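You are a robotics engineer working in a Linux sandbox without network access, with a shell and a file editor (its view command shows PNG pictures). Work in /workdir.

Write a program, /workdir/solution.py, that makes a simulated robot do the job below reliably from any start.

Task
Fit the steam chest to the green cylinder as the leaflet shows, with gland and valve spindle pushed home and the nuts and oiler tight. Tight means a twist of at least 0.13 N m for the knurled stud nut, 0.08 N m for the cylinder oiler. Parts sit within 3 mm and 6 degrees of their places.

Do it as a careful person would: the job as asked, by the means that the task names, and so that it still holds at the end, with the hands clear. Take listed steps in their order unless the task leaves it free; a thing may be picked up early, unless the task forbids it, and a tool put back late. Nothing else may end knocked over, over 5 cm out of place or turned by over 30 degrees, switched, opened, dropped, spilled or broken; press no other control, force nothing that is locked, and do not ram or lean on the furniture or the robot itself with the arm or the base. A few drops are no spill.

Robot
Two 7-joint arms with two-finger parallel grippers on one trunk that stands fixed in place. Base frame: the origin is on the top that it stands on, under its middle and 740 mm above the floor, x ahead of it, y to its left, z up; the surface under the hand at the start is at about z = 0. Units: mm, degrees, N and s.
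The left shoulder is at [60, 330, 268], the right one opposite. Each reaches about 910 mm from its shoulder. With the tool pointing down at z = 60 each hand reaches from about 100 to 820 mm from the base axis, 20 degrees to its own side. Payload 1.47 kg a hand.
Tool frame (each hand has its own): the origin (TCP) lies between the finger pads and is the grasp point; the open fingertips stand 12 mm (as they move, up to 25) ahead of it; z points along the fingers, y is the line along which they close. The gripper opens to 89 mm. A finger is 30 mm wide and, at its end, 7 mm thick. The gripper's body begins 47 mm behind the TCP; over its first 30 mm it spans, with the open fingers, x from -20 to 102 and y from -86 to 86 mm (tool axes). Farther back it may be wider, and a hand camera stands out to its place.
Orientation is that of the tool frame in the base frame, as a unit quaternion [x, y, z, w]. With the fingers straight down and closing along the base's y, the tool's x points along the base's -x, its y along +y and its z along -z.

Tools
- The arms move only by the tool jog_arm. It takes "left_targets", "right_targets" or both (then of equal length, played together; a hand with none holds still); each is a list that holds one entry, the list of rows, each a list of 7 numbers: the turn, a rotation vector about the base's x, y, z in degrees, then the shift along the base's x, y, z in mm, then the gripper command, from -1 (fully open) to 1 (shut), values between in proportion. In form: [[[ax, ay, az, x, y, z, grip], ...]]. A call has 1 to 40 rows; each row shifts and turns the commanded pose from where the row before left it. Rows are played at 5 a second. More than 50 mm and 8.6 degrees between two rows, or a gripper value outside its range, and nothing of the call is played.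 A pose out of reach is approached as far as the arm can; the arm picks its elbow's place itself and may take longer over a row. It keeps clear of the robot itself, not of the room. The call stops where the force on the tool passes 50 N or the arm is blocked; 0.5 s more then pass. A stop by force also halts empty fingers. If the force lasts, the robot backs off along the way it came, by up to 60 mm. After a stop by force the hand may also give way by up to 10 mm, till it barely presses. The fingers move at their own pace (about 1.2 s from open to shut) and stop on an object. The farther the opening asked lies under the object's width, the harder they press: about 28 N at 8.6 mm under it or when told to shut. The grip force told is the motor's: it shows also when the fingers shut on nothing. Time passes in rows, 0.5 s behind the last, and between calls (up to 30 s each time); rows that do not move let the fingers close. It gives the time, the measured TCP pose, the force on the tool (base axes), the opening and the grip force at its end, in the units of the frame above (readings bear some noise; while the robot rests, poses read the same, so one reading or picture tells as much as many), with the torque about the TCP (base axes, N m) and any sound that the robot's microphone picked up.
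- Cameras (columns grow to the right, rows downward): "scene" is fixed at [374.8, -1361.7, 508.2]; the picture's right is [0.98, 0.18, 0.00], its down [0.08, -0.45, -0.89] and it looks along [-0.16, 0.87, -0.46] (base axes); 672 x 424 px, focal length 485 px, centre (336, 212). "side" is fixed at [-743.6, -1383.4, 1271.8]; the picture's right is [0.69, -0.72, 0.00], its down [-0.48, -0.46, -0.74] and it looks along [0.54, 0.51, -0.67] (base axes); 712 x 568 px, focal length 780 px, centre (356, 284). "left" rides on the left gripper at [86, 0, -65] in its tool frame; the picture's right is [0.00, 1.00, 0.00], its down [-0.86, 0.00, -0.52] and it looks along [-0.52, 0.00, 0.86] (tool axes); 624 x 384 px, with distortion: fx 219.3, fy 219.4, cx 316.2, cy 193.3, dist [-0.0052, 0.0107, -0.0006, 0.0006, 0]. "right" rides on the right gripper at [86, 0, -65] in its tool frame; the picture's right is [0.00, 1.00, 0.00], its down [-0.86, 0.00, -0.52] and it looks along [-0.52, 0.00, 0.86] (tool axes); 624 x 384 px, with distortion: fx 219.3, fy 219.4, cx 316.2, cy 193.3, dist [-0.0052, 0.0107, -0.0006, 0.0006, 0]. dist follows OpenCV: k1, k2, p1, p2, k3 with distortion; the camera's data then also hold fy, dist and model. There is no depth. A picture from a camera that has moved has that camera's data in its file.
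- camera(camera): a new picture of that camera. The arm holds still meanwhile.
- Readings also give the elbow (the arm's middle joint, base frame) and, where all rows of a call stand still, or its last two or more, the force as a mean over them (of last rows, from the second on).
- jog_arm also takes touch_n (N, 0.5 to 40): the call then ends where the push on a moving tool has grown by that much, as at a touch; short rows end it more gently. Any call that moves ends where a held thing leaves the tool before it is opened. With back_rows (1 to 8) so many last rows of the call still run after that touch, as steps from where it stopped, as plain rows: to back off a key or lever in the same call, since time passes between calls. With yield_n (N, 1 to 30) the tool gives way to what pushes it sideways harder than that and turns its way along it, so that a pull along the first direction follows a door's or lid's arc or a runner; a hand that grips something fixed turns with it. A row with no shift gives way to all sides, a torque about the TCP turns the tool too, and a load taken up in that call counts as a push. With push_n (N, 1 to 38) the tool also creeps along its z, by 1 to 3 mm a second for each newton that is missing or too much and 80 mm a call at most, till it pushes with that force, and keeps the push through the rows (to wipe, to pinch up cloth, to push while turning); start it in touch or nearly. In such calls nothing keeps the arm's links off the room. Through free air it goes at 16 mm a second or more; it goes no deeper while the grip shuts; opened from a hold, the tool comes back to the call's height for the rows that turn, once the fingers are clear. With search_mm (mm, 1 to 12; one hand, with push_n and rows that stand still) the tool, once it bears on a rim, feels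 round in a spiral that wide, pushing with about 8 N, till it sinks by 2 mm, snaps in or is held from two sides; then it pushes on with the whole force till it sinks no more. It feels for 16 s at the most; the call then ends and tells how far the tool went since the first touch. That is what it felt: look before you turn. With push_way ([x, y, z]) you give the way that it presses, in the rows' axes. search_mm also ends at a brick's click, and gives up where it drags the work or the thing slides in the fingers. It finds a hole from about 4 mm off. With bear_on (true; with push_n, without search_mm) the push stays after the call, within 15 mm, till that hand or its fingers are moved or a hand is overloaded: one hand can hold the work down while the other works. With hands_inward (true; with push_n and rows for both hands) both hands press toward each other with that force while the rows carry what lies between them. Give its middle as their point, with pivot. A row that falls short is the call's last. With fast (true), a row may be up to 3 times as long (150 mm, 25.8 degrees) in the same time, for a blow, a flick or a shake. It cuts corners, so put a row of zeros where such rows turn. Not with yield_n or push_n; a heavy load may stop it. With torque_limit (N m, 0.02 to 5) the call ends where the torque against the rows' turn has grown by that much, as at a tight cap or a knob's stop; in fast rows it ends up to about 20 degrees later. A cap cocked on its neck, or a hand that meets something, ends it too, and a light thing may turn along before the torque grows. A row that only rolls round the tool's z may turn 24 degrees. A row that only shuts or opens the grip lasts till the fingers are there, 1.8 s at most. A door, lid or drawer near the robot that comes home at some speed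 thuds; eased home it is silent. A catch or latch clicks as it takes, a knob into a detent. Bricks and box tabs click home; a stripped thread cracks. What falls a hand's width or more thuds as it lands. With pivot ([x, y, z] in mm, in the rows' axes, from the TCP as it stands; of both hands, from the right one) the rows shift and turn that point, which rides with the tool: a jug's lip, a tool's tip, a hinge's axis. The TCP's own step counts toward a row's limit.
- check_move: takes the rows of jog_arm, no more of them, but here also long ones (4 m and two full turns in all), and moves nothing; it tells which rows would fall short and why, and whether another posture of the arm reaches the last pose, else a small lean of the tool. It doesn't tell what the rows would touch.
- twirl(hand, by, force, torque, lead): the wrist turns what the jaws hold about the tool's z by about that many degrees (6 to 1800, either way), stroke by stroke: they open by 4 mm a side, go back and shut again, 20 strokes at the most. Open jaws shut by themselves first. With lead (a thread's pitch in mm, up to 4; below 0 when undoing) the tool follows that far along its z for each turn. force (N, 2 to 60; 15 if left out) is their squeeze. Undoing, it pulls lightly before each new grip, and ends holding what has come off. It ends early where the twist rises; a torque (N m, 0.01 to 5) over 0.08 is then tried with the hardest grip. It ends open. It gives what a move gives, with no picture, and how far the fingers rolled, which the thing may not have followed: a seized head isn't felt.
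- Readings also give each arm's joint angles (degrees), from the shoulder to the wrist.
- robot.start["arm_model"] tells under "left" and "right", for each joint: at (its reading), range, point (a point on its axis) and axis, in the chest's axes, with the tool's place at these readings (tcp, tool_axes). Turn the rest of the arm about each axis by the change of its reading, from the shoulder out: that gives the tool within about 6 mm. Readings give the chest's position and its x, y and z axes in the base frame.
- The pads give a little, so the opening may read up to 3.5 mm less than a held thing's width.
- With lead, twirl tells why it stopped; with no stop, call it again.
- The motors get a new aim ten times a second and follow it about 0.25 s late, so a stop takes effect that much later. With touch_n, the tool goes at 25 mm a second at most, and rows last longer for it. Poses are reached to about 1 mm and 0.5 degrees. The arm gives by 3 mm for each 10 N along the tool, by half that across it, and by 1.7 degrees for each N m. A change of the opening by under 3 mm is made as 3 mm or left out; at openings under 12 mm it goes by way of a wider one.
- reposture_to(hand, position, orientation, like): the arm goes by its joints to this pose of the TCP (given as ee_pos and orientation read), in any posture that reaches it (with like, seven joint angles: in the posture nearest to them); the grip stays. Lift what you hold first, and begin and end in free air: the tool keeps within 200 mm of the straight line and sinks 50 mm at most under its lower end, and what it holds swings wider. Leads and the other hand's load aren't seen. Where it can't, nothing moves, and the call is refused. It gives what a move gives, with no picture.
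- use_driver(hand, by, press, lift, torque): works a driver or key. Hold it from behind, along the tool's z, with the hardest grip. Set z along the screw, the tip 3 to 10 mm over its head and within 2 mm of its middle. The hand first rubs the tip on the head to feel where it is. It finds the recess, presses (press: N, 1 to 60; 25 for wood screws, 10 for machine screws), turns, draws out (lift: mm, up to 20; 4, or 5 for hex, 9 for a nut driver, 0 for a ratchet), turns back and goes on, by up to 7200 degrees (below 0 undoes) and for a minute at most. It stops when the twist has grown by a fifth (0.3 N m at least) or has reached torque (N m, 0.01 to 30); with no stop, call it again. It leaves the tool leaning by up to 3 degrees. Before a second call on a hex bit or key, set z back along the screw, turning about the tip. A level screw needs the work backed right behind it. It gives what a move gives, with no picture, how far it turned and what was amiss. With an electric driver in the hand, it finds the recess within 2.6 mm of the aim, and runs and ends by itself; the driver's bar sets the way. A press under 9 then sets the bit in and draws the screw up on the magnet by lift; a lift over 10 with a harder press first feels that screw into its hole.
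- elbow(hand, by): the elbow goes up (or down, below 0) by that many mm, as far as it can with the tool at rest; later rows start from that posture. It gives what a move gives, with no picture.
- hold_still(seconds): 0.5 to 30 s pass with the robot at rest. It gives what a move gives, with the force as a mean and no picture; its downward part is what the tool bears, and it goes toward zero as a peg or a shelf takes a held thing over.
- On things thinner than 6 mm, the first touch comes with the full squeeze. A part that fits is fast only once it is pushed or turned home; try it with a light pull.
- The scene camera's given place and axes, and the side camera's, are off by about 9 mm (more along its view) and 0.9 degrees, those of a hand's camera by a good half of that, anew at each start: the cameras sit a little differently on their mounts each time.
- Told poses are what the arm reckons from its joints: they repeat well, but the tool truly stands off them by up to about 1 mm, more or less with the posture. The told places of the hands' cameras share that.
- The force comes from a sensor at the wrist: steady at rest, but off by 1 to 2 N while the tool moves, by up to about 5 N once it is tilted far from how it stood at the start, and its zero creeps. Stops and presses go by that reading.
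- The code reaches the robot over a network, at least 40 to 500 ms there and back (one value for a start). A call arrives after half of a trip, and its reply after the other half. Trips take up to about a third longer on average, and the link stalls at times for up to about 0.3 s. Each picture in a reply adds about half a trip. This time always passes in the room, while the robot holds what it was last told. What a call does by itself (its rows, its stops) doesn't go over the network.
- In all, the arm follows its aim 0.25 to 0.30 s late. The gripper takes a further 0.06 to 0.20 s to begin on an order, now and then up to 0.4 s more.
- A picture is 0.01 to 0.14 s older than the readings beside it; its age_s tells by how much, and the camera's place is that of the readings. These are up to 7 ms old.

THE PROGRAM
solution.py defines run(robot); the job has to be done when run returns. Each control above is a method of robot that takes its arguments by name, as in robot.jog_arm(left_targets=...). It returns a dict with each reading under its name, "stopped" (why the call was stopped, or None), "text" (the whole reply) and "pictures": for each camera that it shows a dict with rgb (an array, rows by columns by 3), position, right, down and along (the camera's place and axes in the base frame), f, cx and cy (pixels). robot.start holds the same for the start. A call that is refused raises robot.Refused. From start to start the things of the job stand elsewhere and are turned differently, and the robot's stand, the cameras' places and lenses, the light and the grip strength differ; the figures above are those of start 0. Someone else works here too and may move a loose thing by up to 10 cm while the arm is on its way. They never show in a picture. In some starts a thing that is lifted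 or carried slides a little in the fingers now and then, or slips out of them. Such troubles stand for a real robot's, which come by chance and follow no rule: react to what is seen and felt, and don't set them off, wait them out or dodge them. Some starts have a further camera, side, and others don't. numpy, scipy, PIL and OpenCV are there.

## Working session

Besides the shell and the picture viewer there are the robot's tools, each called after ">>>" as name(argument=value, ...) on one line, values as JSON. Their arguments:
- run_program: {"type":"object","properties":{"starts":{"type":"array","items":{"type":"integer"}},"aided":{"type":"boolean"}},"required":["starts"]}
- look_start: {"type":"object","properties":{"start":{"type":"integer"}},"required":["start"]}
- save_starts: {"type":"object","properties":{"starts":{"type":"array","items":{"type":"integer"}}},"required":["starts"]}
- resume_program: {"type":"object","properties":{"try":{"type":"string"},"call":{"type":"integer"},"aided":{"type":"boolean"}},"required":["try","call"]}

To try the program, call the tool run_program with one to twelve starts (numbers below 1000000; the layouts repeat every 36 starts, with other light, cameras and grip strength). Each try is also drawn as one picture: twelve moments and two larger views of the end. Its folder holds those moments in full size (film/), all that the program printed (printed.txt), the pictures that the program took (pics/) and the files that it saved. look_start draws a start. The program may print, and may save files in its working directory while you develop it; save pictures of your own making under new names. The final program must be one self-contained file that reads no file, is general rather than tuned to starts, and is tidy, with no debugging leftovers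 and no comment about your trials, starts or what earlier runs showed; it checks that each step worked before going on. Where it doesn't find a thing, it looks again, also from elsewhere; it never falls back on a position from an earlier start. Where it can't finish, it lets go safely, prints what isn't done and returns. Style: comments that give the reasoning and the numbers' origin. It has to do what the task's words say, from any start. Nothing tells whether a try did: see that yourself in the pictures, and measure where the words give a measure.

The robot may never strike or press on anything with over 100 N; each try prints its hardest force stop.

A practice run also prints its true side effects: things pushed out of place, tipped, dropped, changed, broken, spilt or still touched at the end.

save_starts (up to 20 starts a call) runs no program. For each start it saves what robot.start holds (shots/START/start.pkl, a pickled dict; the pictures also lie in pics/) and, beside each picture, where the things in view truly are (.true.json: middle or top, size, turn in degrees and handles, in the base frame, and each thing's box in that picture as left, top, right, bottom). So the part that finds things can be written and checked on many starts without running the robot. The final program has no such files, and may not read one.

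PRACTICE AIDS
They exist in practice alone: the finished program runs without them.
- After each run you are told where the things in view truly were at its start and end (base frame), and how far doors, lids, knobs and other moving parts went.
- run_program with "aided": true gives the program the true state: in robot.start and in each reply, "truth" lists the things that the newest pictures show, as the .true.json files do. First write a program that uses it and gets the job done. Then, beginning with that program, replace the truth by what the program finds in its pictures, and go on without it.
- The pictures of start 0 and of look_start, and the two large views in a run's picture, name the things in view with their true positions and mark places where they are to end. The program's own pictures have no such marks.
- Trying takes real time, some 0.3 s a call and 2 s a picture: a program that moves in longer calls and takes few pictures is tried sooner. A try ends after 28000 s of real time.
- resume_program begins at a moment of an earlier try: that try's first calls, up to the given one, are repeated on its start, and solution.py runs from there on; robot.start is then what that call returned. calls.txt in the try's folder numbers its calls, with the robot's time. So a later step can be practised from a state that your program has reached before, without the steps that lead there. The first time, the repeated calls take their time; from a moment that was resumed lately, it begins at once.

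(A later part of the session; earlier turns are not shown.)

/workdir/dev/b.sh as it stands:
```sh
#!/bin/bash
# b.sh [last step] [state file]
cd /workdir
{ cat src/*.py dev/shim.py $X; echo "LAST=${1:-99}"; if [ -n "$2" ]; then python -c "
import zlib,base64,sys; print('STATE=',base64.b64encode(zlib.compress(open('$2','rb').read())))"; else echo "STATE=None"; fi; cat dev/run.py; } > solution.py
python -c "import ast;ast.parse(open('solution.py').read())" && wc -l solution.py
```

```bash
cd /workdir && grep "=====\|SETBACK" runs/068_start1175/log.txt; grep "=====\|SETBACK" runs/068_start1184/log.txt; cat dev/run.py; cat dev/shim.py
```

```text
===== 1 the first gasket cpu 0 real 0
===== 2 the slide valve cpu 34 real 257
   # SETBACK the valve slipped out of the fingers
===== 2 the slide valve cpu 36 real 274
   # SETBACK the valve is not in its place
===== 2 the slide valve cpu 59 real 381
   # SETBACK the valve is not in its place
===== 2 the slide valve cpu 63 real 422
===== 3 the chest cpu 67 real 459
===== 4 the gland cpu 70 real 511
   # SETBACK the gland slipped out of the fingers
===== 4 the gland cpu 78 real 543
   # SETBACK the fingers did not get hold of the gland
===== 4 the gland cpu 97 real 595
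   # SETBACK the fingers did not get hold of the gland
===== 4 the gland cpu 122 real 667
   # SETBACK the fingers did not get hold of the gland
===== 4 the gland cpu 142 real 742
   # SETBACK the fingers did not get hold of the gland
===== 1 the first gasket cpu 0 real 0
===== 2 the slide valve cpu 35 real 296
   # SETBACK the valve is not in its place
===== 2 the slide valve cpu 39 real 388
   # SETBACK the valve is not in its place
===== 2 the slide valve cpu 44 real 437
   # SETBACK the valve is not in its place
===== 2 the slide valve cpu 49 real 533
   # SETBACK the valve is not in its place
===== 2 the slide valve cpu 50 real 542
   # SETBACK the valve is not in its place
import traceback, base64
SPY=None
def note(*a):
    if a[0]=='=====':
        SPY.note(*a,'cpu %.0f real %.0f'%(_time.process_time(),_time.time()-SPY.t0))
        if a[1]>=LAST: raise Enough()
        if SPY.job.ready and not any(x.holding for x in SPY.job.arms): dump(SPY.job,a[1],SPY)
    else: SPY.note('   #',*a)
    if a[0]=='SETBACK' and not isinstance(a[1],Setback): SPY.note(traceback.format_exc())
class Enough(BaseException): pass
def dump(job,k,spy):
    def th(t): return (t.kind,t.pose,t.lost,t.step and [s.name for s in STEPS].index(t.step.name),t.stand and job.stands.index(t.stand))
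    st=dict(cyl=job.cylinder.pose,parts=[th(t) for t in job.fitted+job.parts],stands=[(s.kind,s.pose) for s in job.stands],heights=job.heights[::5,::5].astype(np.uint8),bore=job.bore_known,
      arms=[{n:getattr(a,n) for n in ('mount_error','mat_colour','aim','landings','opening','parked','told_mount','shoulder','roll_sign')} for a in job.arms])
    pickle.dump(st,open('s%02d_%d.pkl'%(k,spy.n),'wb'))
def restore(job,robot,st):
    job.arms=[]
    for side,d in zip(('left','right'),st['arms']):
        a=Arm.__new__(Arm); a.__dict__.update(d); a.robot=robot; a.side=side; a.holding=a.in_hand=a.way_out=a.taken_from=None; a.calibrated=True; a.miss=0; job.arms.append(a)
    r=robot.hold_still(seconds=.5)
    for a in job.arms: a.reply=r
    job.left,job.right=job.arms
    job.cylinder=Thing('cylinder',st['cyl']); job.parts=[]; job.fitted=[]; job.stands=[Thing(k,p) for k,p in st['stands']]; job.searches=0; job.ready=True
    for k,p,lost,s,sd in st['parts']:
        t=Thing(k,p); t.lost=lost; t.step=None if s is None else STEPS[s]; t.stand=None if sd is None else job.stands[sd]; (job.parts if s is None else job.fitted).append(t)
    job.heights=np.kron(st['heights'],np.ones((5,5))).astype(np.float32); job.bore_known=st['bore']
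_init=Job.__init__
def __init(job,robot):
    if STATE:
        import zlib; restore(job,robot,pickle.loads(zlib.decompress(base64.b64decode(STATE))))
    else: _init(job,robot)
    SPY.arms={a.side:a for a in job.arms}; SPY.job=job
Job.__init__=__init
_run=run
def run(robot):
    global SPY
    SPY=spy=Spy(robot)
    try: _run(spy)
    except Enough: pass
    except Exception as e:
        spy.note(traceback.format_exc()); print('CRASH',repr(e))
    print(round(spy.clock),'s; real',round(_time.time()-spy.t0),'cpu',round(_time.process_time()))
Job.TRIES=5


# ---- dev shim ----
import pickle, time as _time, os as _os
np.set_printoptions(precision=2, suppress=True, linewidth=170)
def ps(m): return np.r_[m[:3,3],Rotation.from_matrix(m[:3,:3]).as_euler('ZYX',degrees=True)]
def tp(m): return np.r_[m[:3,3],attitude(m)]
KIND={'green cylinder':'cylinder','copper gasket':'gasket','slide valve':'valve','steam chest':'chest','brass gland':'gland','valve spindle':'spindle','chest cover':'cover','knurled stud nut':'nut','cylinder oiler':'oiler'}
def from_truth(t):
    k=KIND.get(t['name'])
    if not k: return None
    R=pose(yaw=t['yaw'])
    if k=='oiler' and t['tilt']>45: R=pose(yaw=t['yaw']+180,pitch=86)
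    mid=SHAPES[k].middle if k!='cylinder' else np.array([19,0,65])
    R[:3,3]=np.array(t['centre'])-R[:3,:3]@mid
    return Thing(k,R)
class Spy:
    def __init__(s,r):
        s.r=r; s.start=r.start; s.Refused=r.Refused; s.n=0; s.log=open('log.txt','w'); s.truth=r.start.get('truth',[]); s.clock=0; s.t0=_time.time(); s.arms={}; s.npic=0; s.job=None
    def note(s,*a): print(*a,file=s.log,flush=True)
    def __getattr__(s,name):
        f=getattr(s.r,name)
        def call(**k):
            s.n+=1
            try: r=f(**k)
            except s.Refused as e:
                s.note(s.n,name,'REFUSED',e); raise
            s.clock=r.get('clock',s.clock)
            if r.get('truth'): s.truth=r['truth']
            h=k.get('hand') or k.get('camera') or ('left' if 'left_targets' in k else 'right')
            o={a:(np.round(b,2).tolist() if not isinstance(b,(str,bool)) else b) for a,b in k.items() if 'targets' not in a and a not in('hand','camera')}
            if name=='camera':
                a=s.arms.get(h); s.npic+=1
                d={'picture':r['pictures'][h],'truth':r.get('truth'),'side':h}
                if a: d.update(width=a.width,told_mount=a.told_mount,mount_error=a.mount_error,holding=a.holding and a.holding.kind,in_hand=a.in_hand)
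                j=getattr(s,'job',None)
                if j and j.cylinder: d['things']=[(t.kind,t.pose,[x.name for x in STEPS].index(t.step.name) if t.step else 'lost' if t.lost else None) for t in [j.cylinder]+j.fitted+j.parts+j.stands]
                ok,png=cv2.imencode('.png',d['picture']['rgb']); d['picture']=dict(d['picture'],rgb=png)
                pickle.dump(d,open('v%04d.pkl'%s.n,'wb')); s.note(s.n,'camera',h)
            elif name=='check_move': s.note(s.n,'check',h,len(k[h+'_targets'][0]),r['text'][:170].replace('\n',' '))
            elif h+'_ee_pos' in r:
                m=rigid(Rotation.from_quat(r[h+'_orientation']).as_matrix(),r[h+'_ee_pos']); a=s.arms.get(h)
                ex=[l for l in r['text'].split('\n') if not l.startswith(('left','right','chest','clock','stopped','stops so','joints allow'))]
                s.note(s.n,'%.0fs'%s.clock,name[:5],h[0],len(k[h+'_targets'][0]) if h+'_targets' in k else '',o or '',tp(m).round(1),'e',(m[:3,3]-a.aim[:3,3]).round(1) if a else '','F',r[h+'_force'],'T',r[h+'_wrist_torque'],'w',r[h+'_width'],'J7',r[h+'_joint angles'][6],'el',round(r[h+'_elbow'][2]),(r['stopped'] or '')[:100],ex or '')
            return r
        return call
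```

```bash
cd /workdir && cat src/f_job.py
```

```text
# ------------------------------------------------------------------------------------------
# Knowing where things are, and moving them about
# ------------------------------------------------------------------------------------------
class Bench:
    """The two arms, and what is known of the things before them."""

    def __init__(self, robot):
        self.left, self.right = self.arms = [Arm(robot, "left"), Arm(robot, "right")]
        self.cylinder = None
        self.fitted = []        # the parts on it, in the leaflet's order
        self.parts = []         # all others
        self.stands = []        # the gaskets' rack and the spindle's rest
        self.heights = None     # of the leaflet and the other kits
        self.ready = self.bore_known = False
        self.searches = 0

    def assembly(self):
        return [self.cylinder] * bool(self.cylinder) + self.fitted

    def loose(self, kind=None):
        """The parts that are known to lie somewhere."""
        return [part for part in self.parts if kind in (None, part.kind) and not part.lost
                and not any(part is arm.holding for arm in self.arms)]

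    def things(self, without=None):
        return [thing for thing in self.assembly() + self.loose() + self.stands
                if thing is not without]

    def ground(self, without=None):
        return Ground(self.things(without), self.heights)

    def park(self, arm):
        """Out to the arm's own side, clear of the other arm wherever that may work."""
        side = np.sign(arm.shoulder[1])
        if not arm.parked:
            arm.opening = FULL_OPENING
            self.go(arm, tool_pose((160, 690 * side, 300), 180 + 60 * side))
            arm.parked = True

    def use(self, arm):
        self.park(self.left if arm is self.right else self.right)

    def go(self, arm, goal, then=()):
        if not any(arm.travel(goal, self.ground(), then, berth) for berth in (0, 50, 110)):
            raise Setback(f"the {arm.side} arm finds no way")

    def clear_of_ground(self, arm, tool, room=10):
        """A tool pose, raised if need be until the hand and its load have that much room."""
        sink = self.ground().room(apply(tool, arm.body()), room)
        return moved(tool, max(0, room - sink) * Z)

    # ---- taking stock --------------------------------------------------------------------
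    def survey(self, x=330, z=250):
        """Pictures of the whole mat from above, every 230 mm. The kit lies within about half
        a metre of the cylinder, which stands before the robot."""
        views, middle = [], self.cylinder and self.cylinder.pose[1, 3]
        for arm, side in ((self.left, 1), (self.right, -1)):
            for y in side * np.array([115, 345, 575, 805]):
                far = abs(y) > 400 and side > 0 if middle is None else abs(y - middle) > 600
                self.use(arm)
                arm.opening = FULL_OPENING
                if not far and arm.travel(tool_pose((x, y, z), 180 + 90 * side, -20), self.ground()):
                    views.append(arm.look())
                    for cylinder in find(views[-1], ["cylinder"]) if middle is None else ():
                        middle = cylinder.pose[1, 3] if cylinder.score > 1.3 else None
        return views

    def take_stock(self, views, as_laid_out):
        """The loose parts are those that the views show best, as many as the kit has left.
        Earlier ones that they don't show make up the number."""
        found, assembly = [], self.assembly()
        for view in views:
            for part in find(view, list(HOLDS), assembly, as_laid_out):
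                part.score += 0.4 * share_in_sight(view, part, assembly) \
                    - norm(part.centre - view.camera[:3, 3]) / 1500
                if abs(part.centre[1] - self.cylinder.pose[1, 3]) < 620:
                    found.append(part)
        found, earlier = best_apart(found), [] if as_laid_out else self.parts
        earlier = [part for part in earlier if not any(
            other.kind == part.kind and overlap(part, other) for other in found)]
        self.parts, self.bore_known = [], False
        for part in found + sorted(earlier, key=lambda p: not (p.lost or perched(p))):
            if sum(other.kind == part.kind for other in self.fitted + self.parts) < COUNTS[part.kind]:
                self.parts.append(part)
        self.stands = [] if as_laid_out else self.stands
        for part in self.parts:
            if on_stand(part) and (as_laid_out or not any(overlap(s, part) for s in self.stands)):
                part.stand = Thing(STANDS[part.kind], part.pose)
                self.stands.append(part.stand)
        heights = map_the_rest(views, self.things())
        self.heights = heights if as_laid_out else np.minimum(self.heights, heights)

    def set_up(self):
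        """Find the cylinder and the parts, and calibrate both cameras on them."""
        views = []
        for x in (330, 220, 420):
            views += self.survey(x)
            if self.cylinder is None:
                found = best_apart([thing for view in views for thing in find(view, ["cylinder"])])
                if not found:
                    continue
                self.cylinder = found[0]
                self.cylinder.pose = found[0].pose @ pose(yaw=180 * (rod_end(views, found[0]) < 0))
                self.take_stock(views, True)
            for arm in (self.right, self.left):
                views += [] if arm.calibrated else self.calibrate(arm)
            self.find_rod(views)
            self.take_stock(views, True)
            if len(self.parts) == sum(COUNTS.values()) - 1:
                break
        if self.cylinder is None:
            raise Setback("the cylinder is nowhere to be seen")
        self.ready = True

    def calibrate(self, arm):
        """Calibrate on the cylinder or, if that is far from this arm, on one of the plates.
        Returns the views taken."""
        def awkwardness(thing):
            return abs(norm((thing.pose[:3, 3] - arm.shoulder)[:2]) - 400) \
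                - 150 * (thing is self.cylinder)

        self.use(arm)
        plates = [part for part in self.loose() if part.kind in ("gasket", "chest", "cover")]
        for anchor in sorted([self.cylinder] + plates, key=awkwardness):
            views, away = [], heading(anchor.pose[:3, 3] - arm.shoulder)
            for yaw, aside in ((90, -40), (90, 40), (180, 0), (270, 0)):
                z = 160 if anchor is self.cylinder else anchor.centre[2] + 100
                tool = tool_pose((*anchor.pose[:2, 3], z), away + yaw) @ pose((-10, aside, 0))
                if arm.travel(self.clear_of_ground(arm, tool), self.ground()):
                    views.append(arm.look())
            before, copy = arm.mount_error, anchor.at(anchor.pose)
            if len(views) >= 3 and calibrate(views, copy) > 0.55:
                anchor.pose, arm.calibrated = copy.pose, True
                return views
            arm.mount_error = before
        raise Setback(f"the {arm.side} camera could not be calibrated")

    def find_rod(self, views):
        """The chest's bore has to face the way of the piston rod, which is the cylinder's +x."""
        cylinder = self.cylinder
        more = self.views_of(cylinder.centre, heading(cylinder.pose[:, 0]) + np.arange(0, 360, 60))
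        while not (end := rod_end(views, cylinder)):
            view = next(more, None)
            if view is None:
                raise Setback("the piston rod is not to be seen")
            views.append(view)
        cylinder.pose = cylinder.pose @ pose(yaw=90 - 90 * end)

    # ---- looking closely -----------------------------------------------------------------
    def measure_assembly(self, view, search=True):
        """Fit the cylinder, and the parts on it within their play. It stands loose, so it is
        searched for farther off if it is not where it was. Without a search it is only adjusted
        by as much as the arm's errors change over a short way."""
        cylinder, riders, held = self.cylinder, self.fitted, view.arm.holding
        others, before = self.things() + [held] * bool(held), [t.pose for t in self.assembly()]
        if len(view.visible_edges(cylinder, others, riders)[0]) < 50:
            return
        spreads = {cylinder: np.array([1.5, 1.5, 0.7, 0.1, 0.1, 0.7]) * (1 if search else 0.4),
                   **{part: [0.3, 0.3, 0.1, 0.1, 0.1, 0.3] for part in riders}}
        near, far, enough = (4, 0.5, 1.5, 0.75), (110, 2, 21, 3), 0.4
        for scans in ([near], [far, near]) if search else [[]]:
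            for reach, spacing, *turns in scans:
                level = pose((*cylinder.pose[:2, 3], 0), heading(cylinder.pose[:, 0]))
                carry(cylinder, riders, level)
                view.scan(cylinder, lattice((X, reach, spacing), (Y, reach, spacing)),
                          lattice((Z, *turns)), others, riders)
            fit_edges([view], spreads, others)
            support = view.support(cylinder, others, riders)
            note("assembly", ps(cylinder.pose), round(support, 2), len(view.visible_edges(cylinder, others, riders)[0]))
            if support > enough:
                return
            enough = max(0.45, support + 0.2)
            for thing, at in zip(self.assembly(), before):
                thing.pose = at

    def now_lies(self, part, at):
        """Note a part's pose. As long as it lies as it was laid out, that shows its stand's."""
        if norm(np.r_[difference(part.pose, at)]) > 15:
            part.stand = None
        if norm(part.at(at).centre - part.centre) > 10:
            part.failed_grips = []
        part.pose, part.lost = at, False
        if part.stand:
            part.stand.pose = at

    def notice(self, view, wanted):
        """Follow up the loose parts around the wanted one: they may have been moved. Returns
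        whether the view shows the wanted one."""
        if perched(wanted):
            self.measure_assembly(view)
        known, seen, doubtful = self.assembly(), [], []
        unhidden = view.unhidden(known)
        for part in self.loose():
            if norm(part.centre - wanted.centre) < 150 and share_in_sight(view, part, known) > 0.5:
                copies = [part.at(part.pose)]
                if part.kind == "nut" and abs(part.pose[2, 2]) > 0.99 and not perched(part):
                    # From afar its two faces look alike, so it may have been taken the wrong way.
                    copies.append(part.at(part.pose @ pose(2 * part.shape.middle, roll=180)))
                for copy in copies:
                    sharpen(view, copy, known)
                edges, _, copy = max((view.support(copy, known), -i, copy)
                                     for i, copy in enumerate(copies))
                copy.score = edges + likeness(view, copy, unhidden)
                if copy.score > 1.45 or edges > (0.5 if perched(part) else 0.85):
                    self.now_lies(part, copy.pose)
                    seen.append(part)
                elif copy.score > 1.05 and edges > 0.5:
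                    doubtful.append(copy)
        missed = [part for part in self.loose() if part not in seen and not perched(part)
                  and norm(part.centre - wanted.centre) < 260]
        kinds = sorted({part.kind for part in missed})
        for found in best_apart(doubtful + find(view, kinds, known + seen)):
            same = [part for part in self.parts if part.kind == found.kind and part not in seen]
            part = min(same, key=lambda p: norm(p.centre - found.centre), default=None)
            if part in missed and norm(part.centre - found.centre) < 150 and (
                    found.score > 1.3 or part is wanted and overlap(part, found)):
                self.now_lies(part, found.pose)
                self.bore_known &= part.kind != "chest"
                seen.append(part)
        for chest in seen:
            end = bore_end(view, chest, known + self.loose()) if chest.kind == "chest" else 0
            if end:
                chest.pose, self.bore_known = chest.pose @ pose(yaw=90 - 90 * end), True
        return wanted in seen

    def views_of(self, point, sides):
        """Pictures of a point, each from one of the sides (headings from it to the camera),
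        taken by whichever arm gets there more easily."""
        options = []
        for arm, side, lean in itertools.product(self.arms, sides, (0, -20, 20)):
            # The camera is then 200 mm away, and looks down at 50 degrees.
            tool = tool_pose(point, side + 180, lean) @ pose((40, 0, -90))
            options.append((arm.strain(tool) + 0.5 * abs(lean) + 40 * arm.parked, len(options),
                            arm, side, tool))
        done = []
        for strain, _, arm, side, tool in sorted(options):
            if strain < np.inf and side not in done:
                self.use(arm)
                arm.opening = FULL_OPENING
                if arm.travel(self.clear_of_ground(arm, tool), self.ground()):
                    done.append(side)
                    yield arm.look()

    def look_for(self, part):
        """Look from three sides at where a part was last known to be, and failing that over
        the whole mat. Each search takes other sides than the one before."""
        self.searches += 1
        sides, place = 35 * self.searches + np.array([0, 90, 180, 270]), part.centre
        if part.lost:
            # It may have come to lie on top of anything near, so the hand stays above that.
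            place[2] = self.ground().height(place, 35) + 15
        for second_look in (False, True):
            views = []
            for view in itertools.islice(self.views_of(place, sides), 3):
                if not part.lost and self.notice(view, part):
                    return
                if not views and norm((place - self.cylinder.centre)[:2]) < 120:
                    self.measure_assembly(view)
                views.append(view)
            part.lost, self.bore_known = True, self.bore_known and part.kind != "chest"
            found = make_out(views, part.kind, place, self.things()) if len(views) > 1 else None
            note("make_out", part.kind, found and (ps(found.pose), np.round(found.detail, 2), perched(found)))
            if found:
                self.now_lies(part, found.pose)
                if second_look or norm(found.centre - place) < 70:
                    return
            place, sides = found.centre if found else place * (1, 1, 0), sides + 45
            part.lost = True
        self.take_stock(self.survey((330, 220, 420)[self.searches % 3], 210), False)
        raise Setback(f"the {part.kind} is not where it was")

    def find_bore(self, chest):
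        ends = heading(chest.pose[:, 0]) + np.array([0, 180, 35, 215, -35, 145])
        for view in self.views_of(chest.centre, ends):
            if not self.notice(view, chest):
                self.look_for(chest)
            if self.bore_known:
                return
< truncated lines 281-305 >
...en_by and norm(np.r_[difference(seen_from, arm.aim)]) < 35:
                self.grasp(plan, part)
                return plan
            seen_from = arm.aim
            seen_by = arm if self.notice(arm.look(), part) else self.look_for(part)

    def grasp(self, plan, part):
        """Come down on a part, and close the fingers."""
        arm, tool, width = plan.arm, part.pose @ plan.grip, plan.hold.width
        note("grasp", part.kind, plan.hold[:2], "pinch" * (plan.hold is PINCH), tp(tool), plan.lift)
        part.failed_grips.append((arm, tool))       # until it has worked
        if plan.hold is PINCH:
            # The fingertips advance by 2 mm as they close, which presses them to the ground.
            arm.move(above(tool, 4), step=4, touch_n=6)
            arm.move(above(tool, -5), step=1, touch_n=2, touching=True)
            there = arm.tool[2, 3] < tool[2, 3] + 1
        else:
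            arm.move(tool, step=4, touch_n=6)
            there = norm(difference(arm.tool, tool)[0]) < 2.5
        if there:
            # The fingers press hardest from 8.6 mm under the width on.
            arm.grip(width - 10 if width > 24 else 0)
        if not there or not -4.5 < arm.width - width < 2:
            part.lost = True
            raise Setback(f"the fingers did not get hold of the {part.kind}")
        # The fingers centre it between them; along the pads, it is where the hand came to stop.
        off = apply(inv(arm.tool), tool[:3, 3]) * (1, 0, plan.hold is not PINCH)
        arm.holding, arm.in_hand, arm.held_width = part, moved(inv(plan.grip), off), arm.width
        arm.taken_from, part.stand = None if perched(part) else part.pose, None
        part.failed_grips.pop()

    @staticmethod
    def lift(arm):
        arm.shift(6 * Z, step=3, touching=True)
        arm.move(above(arm.aim, 26), step=8)

    def measure_load(self, view, swing=0):
        """Where the held part really is. It can slide between the pads and swing about the
        closing direction, but little else. Returns whether it could be made out."""
        arm, part = view.arm, view.arm.holding
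        if part.laden:      # the gland would be taken for the spindle's head
            return True
        tips = pose(tip_reach(arm.width) * Z)
        held = tips @ pose(pitch=swing) @ inv(tips) @ arm.in_hand
        (x, y, z), axes, pads = view.tool[:3, :3].T, held[:3, :3], (inv(held) @ tips)[:3, 3]
        motions = np.array([np.r_[size * way, ORIGIN] for size, way in zip((1.5, 0.4, 0.8), axes)]
                           + [np.r_[np.radians(size) * np.cross(pads, way), size * way]
                              for size, way in zip((0.3, 0.8, 0.4), axes)]).T
        for shifts, turns, spread, enough in (
                (lattice((x, 3, 0.3), (y, 1.2, 0.3)), [ORIGIN], motions, 0.5),
                (lattice((x, 12, 0.7), (z, 10, 1)), lattice((y, 24, 3)), 2 * motions, 0.4)):
            part.pose = view.tool @ held
            if match(view, part, shifts, turns, spread, self.assembly()) > enough + 0.1 * bool(swing):
                arm.in_hand = inv(view.tool) @ part.pose
                shift, degrees = difference(held, arm.in_hand)
                if part.kind == "gland":        # it goes into its bore at any roll
                    arm.in_hand = arm.in_hand @ pose(roll=-degrees @ arm.in_hand[:3, 0])
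                elif part.kind == "valve":
                    # Little of it shows. Across the pads the grip tells more than the camera,
                    # and along them as much, unless it has clearly slid.
                    arm.in_hand = moved(arm.in_hand, -shift * Y) if max(norm(shift), norm(degrees)) > 2.5 \
                        else moved(held, shift * (0.5, 0, 0.5))
                return True
        return False

    @staticmethod
    def let_go(arm):
        """Open by 5 mm a side, and lift the hand off."""
        arm.holding = arm.way_out = None
        arm.grip(arm.width + 12)
        arm.move(above(arm.aim, 10), step=4, touching=True)
        arm.move(above(arm.aim, 35), step=15, touching=True)

    def put_down(self, arm, goal, berth=0):
        """Set the held part down at a pose on the bench; False if the arm can't get there."""
        part, tool = arm.holding, goal @ inv(arm.in_hand)
        if not arm.travel(moved(tool, 30 * Z), self.ground(), [moved(tool, 10 * Z)], berth):
            return False
        seen = self.measure_load(arm.look())
        tool = goal @ inv(arm.in_hand)
        if not arm.move(moved(tool, 5 * Z), step=5, touch_n=6):
            arm.move(moved(tool, -2 * Z), step=1, touch_n=2, touching=True)
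        self.now_lies(part, goal)
        part.lost = not seen or arm.tool[2, 3] > tool[2, 3] + 3
        self.let_go(arm)
        return True

    def clear_hands(self):
        """After a setback, bring both hands out into free air. What one of them still holds is
        put back, or else on a free spot, or at worst on whatever is under it."""
        for arm in self.arms:
            part, arm.aim = arm.holding, arm.tool
            if not part and not arm.parked and self.ground().room(apply(arm.aim, arm.body()), 10) < 30:
                self.let_go(arm)
            if part and arm.way_out is not None:
                self.withdraw(arm)
            if part:
                as_held = moved(part.pose, -part.centre * (1, 1, 0)
                                - apply(part.pose, part.shape.corners)[:, 2].min() * Z)
                goals = [pose(spot, yaw) @ as_held for yaw in (0, 90, -90, 180)
                         for spot in self.free_spots(part)]
                if not any(goal is not None and self.put_down(arm, goal)
                           for goal in [arm.taken_from] + goals):
                    arm.shift((20 - arm.aim[2, 3]) * Z, step=4, touch_n=4, touching=True)
                    self.let_go(arm)
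                    part.lost = True
                part.lost |= perched(part)

    def withdraw(self, arm):
        """Take a part back along the way to its seat, and then 20 mm up: if it has swung in the
        fingers, one end hangs lower. If it jams, it is let go before the cylinder is lifted."""
        part, start, arm.way_out = arm.holding, arm.way_out, None
        for goal in (start, moved(start, 20 * Z)):
            if all(arm.move(goal, step=3, touch_n=9, touching=True) for _ in range(2)):
                self.let_go(arm)
                part.lost = True
                raise Setback(f"the {part.kind} is jammed")

    def crowding(self, part, spots):
        """For each spot, a cost for what would be in the hand's way if the part lay there."""
        ground, ways = self.ground(part), Shape.spokes(Z, 16)
        under, beside, around = (
            np.max([ground.height(spots + r * way, 12) for r in radii for way in ways], 0)
            for radii in (np.arange(0, part.shape.radius + 6, 12), part.shape.radius + np.array([15, 35]),
                          range(60, 141, 20)))
        robot = np.minimum(column_gap(spots), norm(spots, axis=1) + 60)
        return 2000 * (under > 1) + 15 * beside + 2 * around + 3 * np.maximum(0, 290 - robot)

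    def free_spots(self, part):
        """Three places with room for a part, near it and in easy reach of the arm that works
        at the cylinder."""
        spots = patch(range(200, 441, 20), self.cylinder.pose[1, 3] + np.arange(-300, 301, 20))
        cost, chosen = self.crowding(part, spots) + 0.5 * norm(spots - part.centre, axis=1), []
        for spot in spots[np.argsort(cost)]:
            if len(chosen) < 3 and all(norm(spot - other) > 90 for other in chosen):
                chosen.append(spot)
        return chosen

    def rearrange(self, part):
        """Set a part down in the open, the right way up. If one move can't do that, tip it part
        of the way, or turn it so that the hand can come at it from the side of its top. Returns
        whether there is a grip for that."""
        places, ground = [], self.ground(part)
        for (number, spot), (resting, _), yaw in itertools.product(
                enumerate(self.free_spots(part)), RESTING[part.kind], range(0, 360, 45)):
            at = pose(spot, yaw) @ resting
            shift, degrees = difference(part.pose, at)
            if not on_stand(part.at(at)) and (norm(shift) > 60 or norm(degrees) > 40):
                tilt = angle_between(at[:3, 2], Z)
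                onward = tool_pose(spot + 30 * Z, heading(at[:3, 2]), -50 * (tilt > 20))
                cost = 10 * number + min(100, body_cost(onward, 40, ground) + min(
                    arm.strain_at(apply(onward, -WRIST * Z)) for arm in self.arms))
                if tilt > 20:
                    cost += 100 + tilt + 30 * (angle_between(at[2, :3], part.pose[2, :3]) < 20)
                # Upside down, a nut can be tipped on to any of its sides.
                spins = range(0, 360, 30) if part.kind == "nut" and tilt > 20 else [0]
                places += [(at @ pose(yaw=spin), cost) for spin in spins]
        plan = self.pick_up(part, places)
        if plan is None:
            return False
        self.lift(plan.arm)
        if not any(self.put_down(plan.arm, plan.goal, berth) for berth in (0, 50)):
            raise Setback(f"the {plan.arm.side} arm finds no way")
        return True

    def push(self, part, pushes):
        """Push a part with the shut fingertips. Each of the pushes to choose from is a cost, the
        place where the tips start, and a shift. Returns the shift that they made, or None if
        there is no room for any."""
        ground, around, options = self.ground(part), self.ground(), []
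        for (cost, place, shift), yaw, lean in itertools.product(
                pushes, range(0, 360, 15), (0, 20, -20, 35, -35, -50)):
            # The more the tips lean, the nearer their lower corner is to what they push on.
            tool = tool_pose(place + (15 - 0.3 * abs(lean)) * np.sin(np.radians(abs(lean))) * Z,
                             yaw, lean) @ pose((-0.3 * lean, 0, -tip_reach(0)))
            fingers = apply(tool, finger_points(0))
            if around.room(fingers, 3) > 1:
                cost += 0.3 * abs(lean) + nearness(fingers)
                options += [(cost + arm.strain(tool) + arm.strain(moved(tool, shift))
                             + 12 * arm.parked, arm, tool, shift) for arm in self.arms]
        for cost, arm, tool, shift in sorted(options, key=lambda option: option[0]):
            if cost < np.inf and all(
                    ground.room(apply(at, finger_points(0)), 3) > 1 and body_cost(at, 0, ground) < np.inf
                    for at in (moved(tool, t * shift) for t in np.linspace(0, 1, 4))):
                self.use(arm)
                arm.opening = 0
                if arm.travel(above(tool), around, [tool, moved(tool, shift)]):
                    note("shove", part.kind, tp(tool), shift)
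                    if not arm.move(tool, step=4, touch_n=5):
                        arm.shift(shift, step=4, touch_n=7)     # too little to move the cylinder
                    made = (arm.tool - tool)[:3, 3] @ unit(shift)
                    arm.move(above(moved(arm.aim, -5 * unit(shift))), step=10, touching=True)
                    return max(made, 0) * unit(shift)
        return None

    def shove(self, part):
        """Slide a part that the fingers can't get round some 60 mm into the open, but not back
        to where it came from. Returns whether there is room for that."""
        ground, corners = self.ground(part), apply(part.pose, part.shape.corners)
        ways, pushes = Shape.spokes(Z, 12), []
        foot = np.r_[part.centre[:2], max(corners[:, 2].min(), 0)]
        for way, crowding in zip(ways, self.crowding(part, foot * (1, 1, 0) + 60 * ways)):
            path = np.vstack([corners + d * way for d in (20, 35, 50, 65)])
            if not part.stand and way @ part.shoved > -0.1 and nearness(path) < 80 \
                    and ground.height(path).max() < foot[2] + 1:
                behind = foot + (((corners - foot) @ way).min() - 19) * way + 3 * Z
                pushes.append((0.2 * crowding, behind, 72 * way))
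        made, part.shoved = self.push(part, pushes), ORIGIN
        if made is not None:
            part.shoved = unit(made)
            part.pose = moved(part.pose, max(norm(made) - 9, 0) * part.shoved)
        return made is not None

    def tip_over(self, cover):
        """No grip can right the cover if it rests on a long edge. If it stands on that, it is
        toppled on to its underside. If it leans on its nipple, one end is pressed down, and then
        it can be gripped across. Returns whether that was needed and done."""
        across, top = cover.pose[2, 1], cover.pose[:3, 2]
        if cover.kind != "cover" or abs(across) < 0.4 or top[2] > 0.3:
            return False
        if abs(across) > 0.9:
            pushes = [(0, cover.centre + 16 * Z + 32 * top, -62 * top)]
        else:
            pushes = [(0, apply(cover.pose, (38 * end, 0, 0)) + 25 * Z, -40 * Z) for end in (-1, 1)]
        cover.lost = self.push(cover, pushes) is not None
        return cover.lost

    def neighbours(self, part):
        """The parts that lie within a finger's width of one, the nearest first."""
        gaps = {other: norm(other.centre - part.centre) - other.shape.radius - part.shape.radius
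                for other in self.loose() if other is not part and not other.stand}
        return sorted((other for other in gaps if gaps[other] < 35), key=gaps.get)

    def choose(self, kind):
        """The part of this kind to take next. One that has fallen may lie in the way, so it
        goes first."""
        for x in (330, 220, 420):
            if not any(part.kind == kind for part in self.parts):
                self.take_stock(self.survey(x, 210), False)
        part = min((part for part in self.parts if part.kind == kind), default=None,
                   key=lambda p: (not p.lost, not perched(p), norm(p.centre - self.cylinder.centre)))
        if part is None:
            raise Setback(f"no {kind} is to be seen")
        if part.lost:
            self.look_for(part)
        return part

    def fetch(self, part, seats, screwed=False, most_looks=4):
        """Close the fingers on a part, ready for one of the seats. Returns the plan and that seat."""
        for _ in range(6):
            if part.lost:
                self.look_for(part)
            cylinder = self.cylinder.pose       # as it is known now; it may be measured anew
            plan = self.pick_up(part, [(cylinder @ seat, 0) for seat in seats], screwed, most_looks)
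            if plan:
                return plan, inv(cylinder) @ plan.goal
            if not (self.tip_over(part) or self.rearrange(part) or self.shove(part)
                    or any(map(self.rearrange, self.neighbours(part)))):
                break
        part.lost = True        # perhaps it does not lie as it seemed to
        raise Setback(f"there is no grip from which the {part.kind} can be fitted")
```

```bash
cd /workdir && dev/b.sh 5 runs/068_start1175/s04_254.pkl
```

```text
2745 solution.py
```

>>> resume_program(try="068_start1175", call=254, aided=true)

```text
start 1175: the program ran to its end; ended at 901 s after 224 calls; force stops 0; side effects: none; picture: runs/069_start1175/film.png
truly, at the start (base frame, mm): copper gasket middle [306.0, 271.0, 21.0], turned -94.0 degrees; steam chest middle [194.0, 149.0, 13.0], turned -157.0 degrees; slide valve middle [137.0, 410.0, 11.0], turned 36.0 degrees; brass gland middle [198.0, 61.0, 10.0], turned -43.0 degrees; valve spindle middle [356.0, -166.0, 25.0], turned -98.0 degrees; copper gasket middle [402.0, 264.0, 21.0], turned -94.0 degrees; chest cover middle [361.0, 143.0, 13.0], turned 97.0 degrees; cylinder oiler middle [385.0, 18.0, 12.0], turned -107.0 degrees; knurled stud nut middle [100.0, -105.0, 6.0], turned -109.0 degrees; knurled stud nut middle [299.0, -274.0, 6.0], turned 83.0 degrees; knurled stud nut middle [505.0, -263.0, 6.0], turned 26.0 degrees; knurled stud nut middle [107.0, -252.0, 6.0], turned 48.0 degrees; leaflet middle [559.0, 117.0, 133.0], turned -91.0 degrees; gasket rack middle [354.0, 267.0, 10.0], turned -94.0 degrees; spindle rest middle [355.0, -169.0, 14.0], turned -98.0 degrees; green cylinder middle [296.0, -4.0, 65.0], turned -90.0 degrees
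truly, at the end (base frame, mm): copper gasket middle [295.0, 16.0, 79.0], turned 90.0 degrees; steam chest middle [296.0, 16.0, 93.0], turned -90.0 degrees; slide valve middle [296.0, 15.0, 89.0], turned 90.0 degrees; brass gland middle [296.0, -35.0, 92.0], turned -90.0 degrees; valve spindle middle [356.0, -166.0, 25.0], turned -98.0 degrees; copper gasket middle [402.0, 264.0, 21.0], turned -94.0 degrees; chest cover middle [361.0, 143.0, 13.0], turned 97.0 degrees; cylinder oiler middle [385.0, 18.0, 12.0], turned -107.0 degrees; knurled stud nut middle [100.0, -105.0, 6.0], turned -109.0 degrees; knurled stud nut middle [299.0, -274.0, 6.0], turned 83.0 degrees; knurled stud nut middle [505.0, -263.0, 6.0], turned 26.0 degrees; knurled stud nut middle [107.0, -252.0, 6.0], turned 48.0 degrees; green cylinder middle [296.0, -4.0, 65.0], turned -90.0 degrees; spindle rest middle [355.0, -169.0, 14.0], turned -98.0 degrees; steel spoke middle [256.0, 681.0, 22.0], turned 1.0 degrees; steel spoke middle [256.0, 642.0, 22.0], turned 0.0 degrees
solution.py:2220: UserWarning: Gimbal lock detected. Setting third angle to zero since it is not possible to uniquely determine all angles.
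  self.look_for(part)
Setback with the gland: the gland slipped out of the fingers.
Setback with the gland: the gland slipped out of the fingers.
Setback with the gland: the gland slipped out of the fingers.
901 s; real 398 cpu 101
```

```bash
cd /workdir && grep "=====\|SETBACK\|# " runs/069_start1175/log.txt | grep -v assembly | cut -c1-200
```

```text
===== 4 the gland cpu 1 real 1
   # make_out gland (array([220.5 ,  40.88,  13.4 , -54.26,  90.  ,   0.  ]), array([0.65, 0.74, 1.  ]), False)
   # seated valve [ 0.03 -0.06  0.05] 0.18811346755446423 1.0 0.32
   # grasp gland (array([ 0.  , -0.87,  0.5 ]), 20)  [223.21  40.43  30.5  -19.36  25.    -0.  ] 0.0
   # grasp gland (array([ 0.  , -0.87,  0.5 ]), 20)  [ 420.8  -243.77   27.39  -57.73    0.     -0.  ] 0.0
   # grasp gland (array([ 0.  , -0.87,  0.5 ]), 20)  [ 423.09 -247.41   27.39  120.52    0.     -0.  ] 0.0
   # SETBACK the gland slipped out of the fingers
===== 4 the gland cpu 34 real 108
   # make_out gland (array([ 424.02, -246.03,   13.4 , -149.81,   90.  ,    0.  ]), array([0.75, 0.75, 1.  ]), False)
   # seated valve [ 0.1  -0.12  0.08] 0.08165610408387515 1.0 0.33
   # grasp gland (array([0.  , 0.5 , 0.87]), 23)  [ 423.95 -245.98   27.34  -29.78    0.     -0.  ] 0.0
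   # grasp gland (array([0.  , 0.5 , 0.87]), 23)  [ 420.59 -246.73   27.34   73.69    0.     -0.  ] 0.0
   # grasp gland (array([0.  , 0.5 , 0.87]), 23)  [ 422.19 -245.91   27.34  122.69    0.     -0.  ] 0.0
   # grasp gland (array([0.  , 0.5 , 0.87]), 23)  [ 420.5  -245.7    27.34   74.09    0.     -0.  ] 0.0
   # SETBACK the gland slipped out of the fingers
===== 4 the gland cpu 76 real 237
   # make_out gland (array([ 411.37, -245.79,   13.4 ,  -37.05,   90.  ,    0.  ]), array([0.7 , 0.75, 1.  ]), False)
   # seated valve [0.19 0.01 0.1 ] 0.17580454510828897 1.0 0.31
   # grasp gland (array([0., 1., 0.]), 23)  [ 411.49 -246.1    27.34  -40.4     0.      0.  ] 0.0
   # SETBACK the gland slipped out of the fingers
===== 4 the gland cpu 90 real 278
   # make_out gland (array([ 413.22, -246.01,   13.4 ,   14.77,   90.  ,    0.  ]), array([0.69, 0.75, 1.  ]), False)
   # seated valve [0.39 0.16 0.12] 0.1078901402006023 1.0 0.35
   # grasp gland (array([0., 1., 0.]), 11.6)  [ 430.18 -240.72   33.87 -163.97   30.     -0.  ] 0.0
   # grasp gland (array([0., 1., 0.]), 23)  [ 421.29 -223.5    26.9    89.2     0.      0.  ] 0.0
   # slide gland 12.5 [ 0.1  -1.   -0.4   0.01  0.    0.  ]
   # slide gland 2.1 [-0.1  -1.    0.    0.01  0.    0.02]
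   # slide gland 2.0 [ 0.   -1.    0.1  -0.01  0.01  0.02]
   # slide gland 2.0 [-0.1  -1.2  -0.3  -0.06 -0.01  0.01]
   # eased 1.8 [ 0.4  -3.2   0.6   0.01  0.    0.01]
   # seated gland [ 1.13  0.62 -0.35] 0.06625776482632306 0.75 0.5
===== 5 the valve spindle cpu 101 real 398
```

```bash
cd /workdir && dev/b.sh 4 runs/068_start1184/s02_80.pkl
```

```text
2745 solution.py
```

>>> resume_program(try="068_start1184", call=80, aided=true)

```text
start 1184: the program ran to its end; ended at 397 s after 96 calls; force stops 0; side effects: none; picture: runs/070_start1184/film.png
truly, at the start (base frame, mm): copper gasket middle [202.0, 330.0, 21.0], turned -75.0 degrees; steam chest middle [122.0, -19.0, 13.0], turned 93.0 degrees; slide valve middle [145.0, 198.0, 11.0], turned 44.0 degrees; brass gland middle [85.0, 101.0, 10.0], turned 98.0 degrees; valve spindle middle [111.0, -181.0, 25.0], turned -85.0 degrees; copper gasket middle [295.0, 354.0, 21.0], turned -75.0 degrees; chest cover middle [307.0, 203.0, 13.0], turned 11.0 degrees; cylinder oiler middle [331.0, -236.0, 12.0], turned -79.0 degrees; knurled stud nut middle [384.0, -113.0, 6.0], turned -129.0 degrees; knurled stud nut middle [402.0, -264.0, 6.0], turned 162.0 degrees; knurled stud nut middle [370.0, -25.0, 6.0], turned -180.0 degrees; knurled stud nut middle [506.0, -231.0, 6.0], turned -167.0 degrees; leaflet middle [561.0, 67.0, 133.0], turned -98.0 degrees; gasket rack middle [249.0, 342.0, 10.0], turned -75.0 degrees; green cylinder middle [296.0, -4.0, 65.0], turned -90.0 degrees; domed hub cap middle [381.0, 505.0, 12.0], turned -90.0 degrees
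truly, at the end (base frame, mm): copper gasket middle [297.0, 14.0, 79.0], turned 90.0 degrees; steam chest middle [296.0, 15.0, 93.0], turned -90.0 degrees; slide valve middle [297.0, 14.0, 89.0], turned -90.0 degrees; brass gland middle [85.0, 101.0, 10.0], turned 98.0 degrees; valve spindle middle [111.0, -181.0, 25.0], turned -85.0 degrees; copper gasket middle [295.0, 354.0, 21.0], turned -75.0 degrees; chest cover middle [307.0, 203.0, 13.0], turned 11.0 degrees; cylinder oiler middle [331.0, -236.0, 12.0], turned -79.0 degrees; knurled stud nut middle [384.0, -113.0, 6.0], turned -129.0 degrees; knurled stud nut middle [402.0, -264.0, 6.0], turned 162.0 degrees; knurled stud nut middle [370.0, -25.0, 6.0], turned -180.0 degrees; knurled stud nut middle [506.0, -231.0, 6.0], turned -167.0 degrees; green cylinder middle [297.0, -4.0, 65.0], turned -90.0 degrees; leaflet middle [561.0, 67.0, 133.0], turned -98.0 degrees; steel spoke middle [256.0, 681.0, 22.0], turned 1.0 degrees; steel spoke middle [256.0, 642.0, 22.0], turned 0.0 degrees
396 s; real 190 cpu 15
```

```bash
cd /workdir && grep "=====\|SETBACK\|# " runs/070_start1184/log.txt | grep -v assembly | cut -c1-200; cat dev/final.py; python dev/final.py; awk 'length>104{print FILENAME": "FNR": "length}' solution.py; wc solution.py; cp -r src /tmp/src_070
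```

```text
===== 2 the slide valve cpu 0 real 1
   # grasp valve (array([1., 0., 0.]), 30)  [151.49 190.79  30.65 133.63  36.     0.  ] 0.0
   # slide valve 4.4 [ 0.1   0.2   0.1  -0.01  0.01 -0.01]
   # slide valve 2.4 [ 0.3  -0.1   1.2   0.    0.    0.02]
   # slide valve 2.4 [ 0.    0.4   2.    0.   -0.01  0.01]
   # slide valve 1.5 [-2.4  -1.    1.2   0.05 -0.01  0.07]
   # seated valve [0.53 0.28 0.13] 1.021270494084987 0.88 0.85
===== 3 the chest cpu 4 real 92
   # grasp chest (array([0., 1., 0.]), 14)  [143.65 -31.39  30.64 -86.83 -20.     0.  ] 0.0
   # grasp chest (array([0., 1., 0.]), 58)  [ 237.87 -165.59   28.73  -44.95    0.      0.  ] 0.0
   # slide chest 45.2 [ 0.   -0.4  -0.3   0.02 -0.01  0.01]
   # slide chest 19.9 [ 0.4  -0.4   0.6   0.03 -0.04  0.02]
   # slide chest -0.2 [-0.1  -0.1   1.1   0.09 -0.03  0.01]
   # seated chest [-0.76 -0.18 -0.61] 0.16721372714589705 1.0 0.64
===== 4 the gland cpu 15 real 190
import glob,re,ast,sys
s=''.join(open(f).read() for f in sorted(glob.glob('/workdir/src/*.py')))
out=[l for l in s.split('\n') if not re.match(r'\s*(note\(|thing\.detail =|make_out\.found =)',l)]
s='\n'.join(out); ast.parse(s)
assert not re.search(r'\b(note|ps|tp)\(',s)
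open(sys.argv[1] if len(sys.argv)>1 else '/workdir/solution.py','w').write(s)
print(len(out),'lines; longest',max(map(len,out)))
2643 lines; longest 107
solution.py: 2031: 107
solution.py: 2094: 106
solution.py: 2153: 105
  2642  17458 138251 solution.py
```

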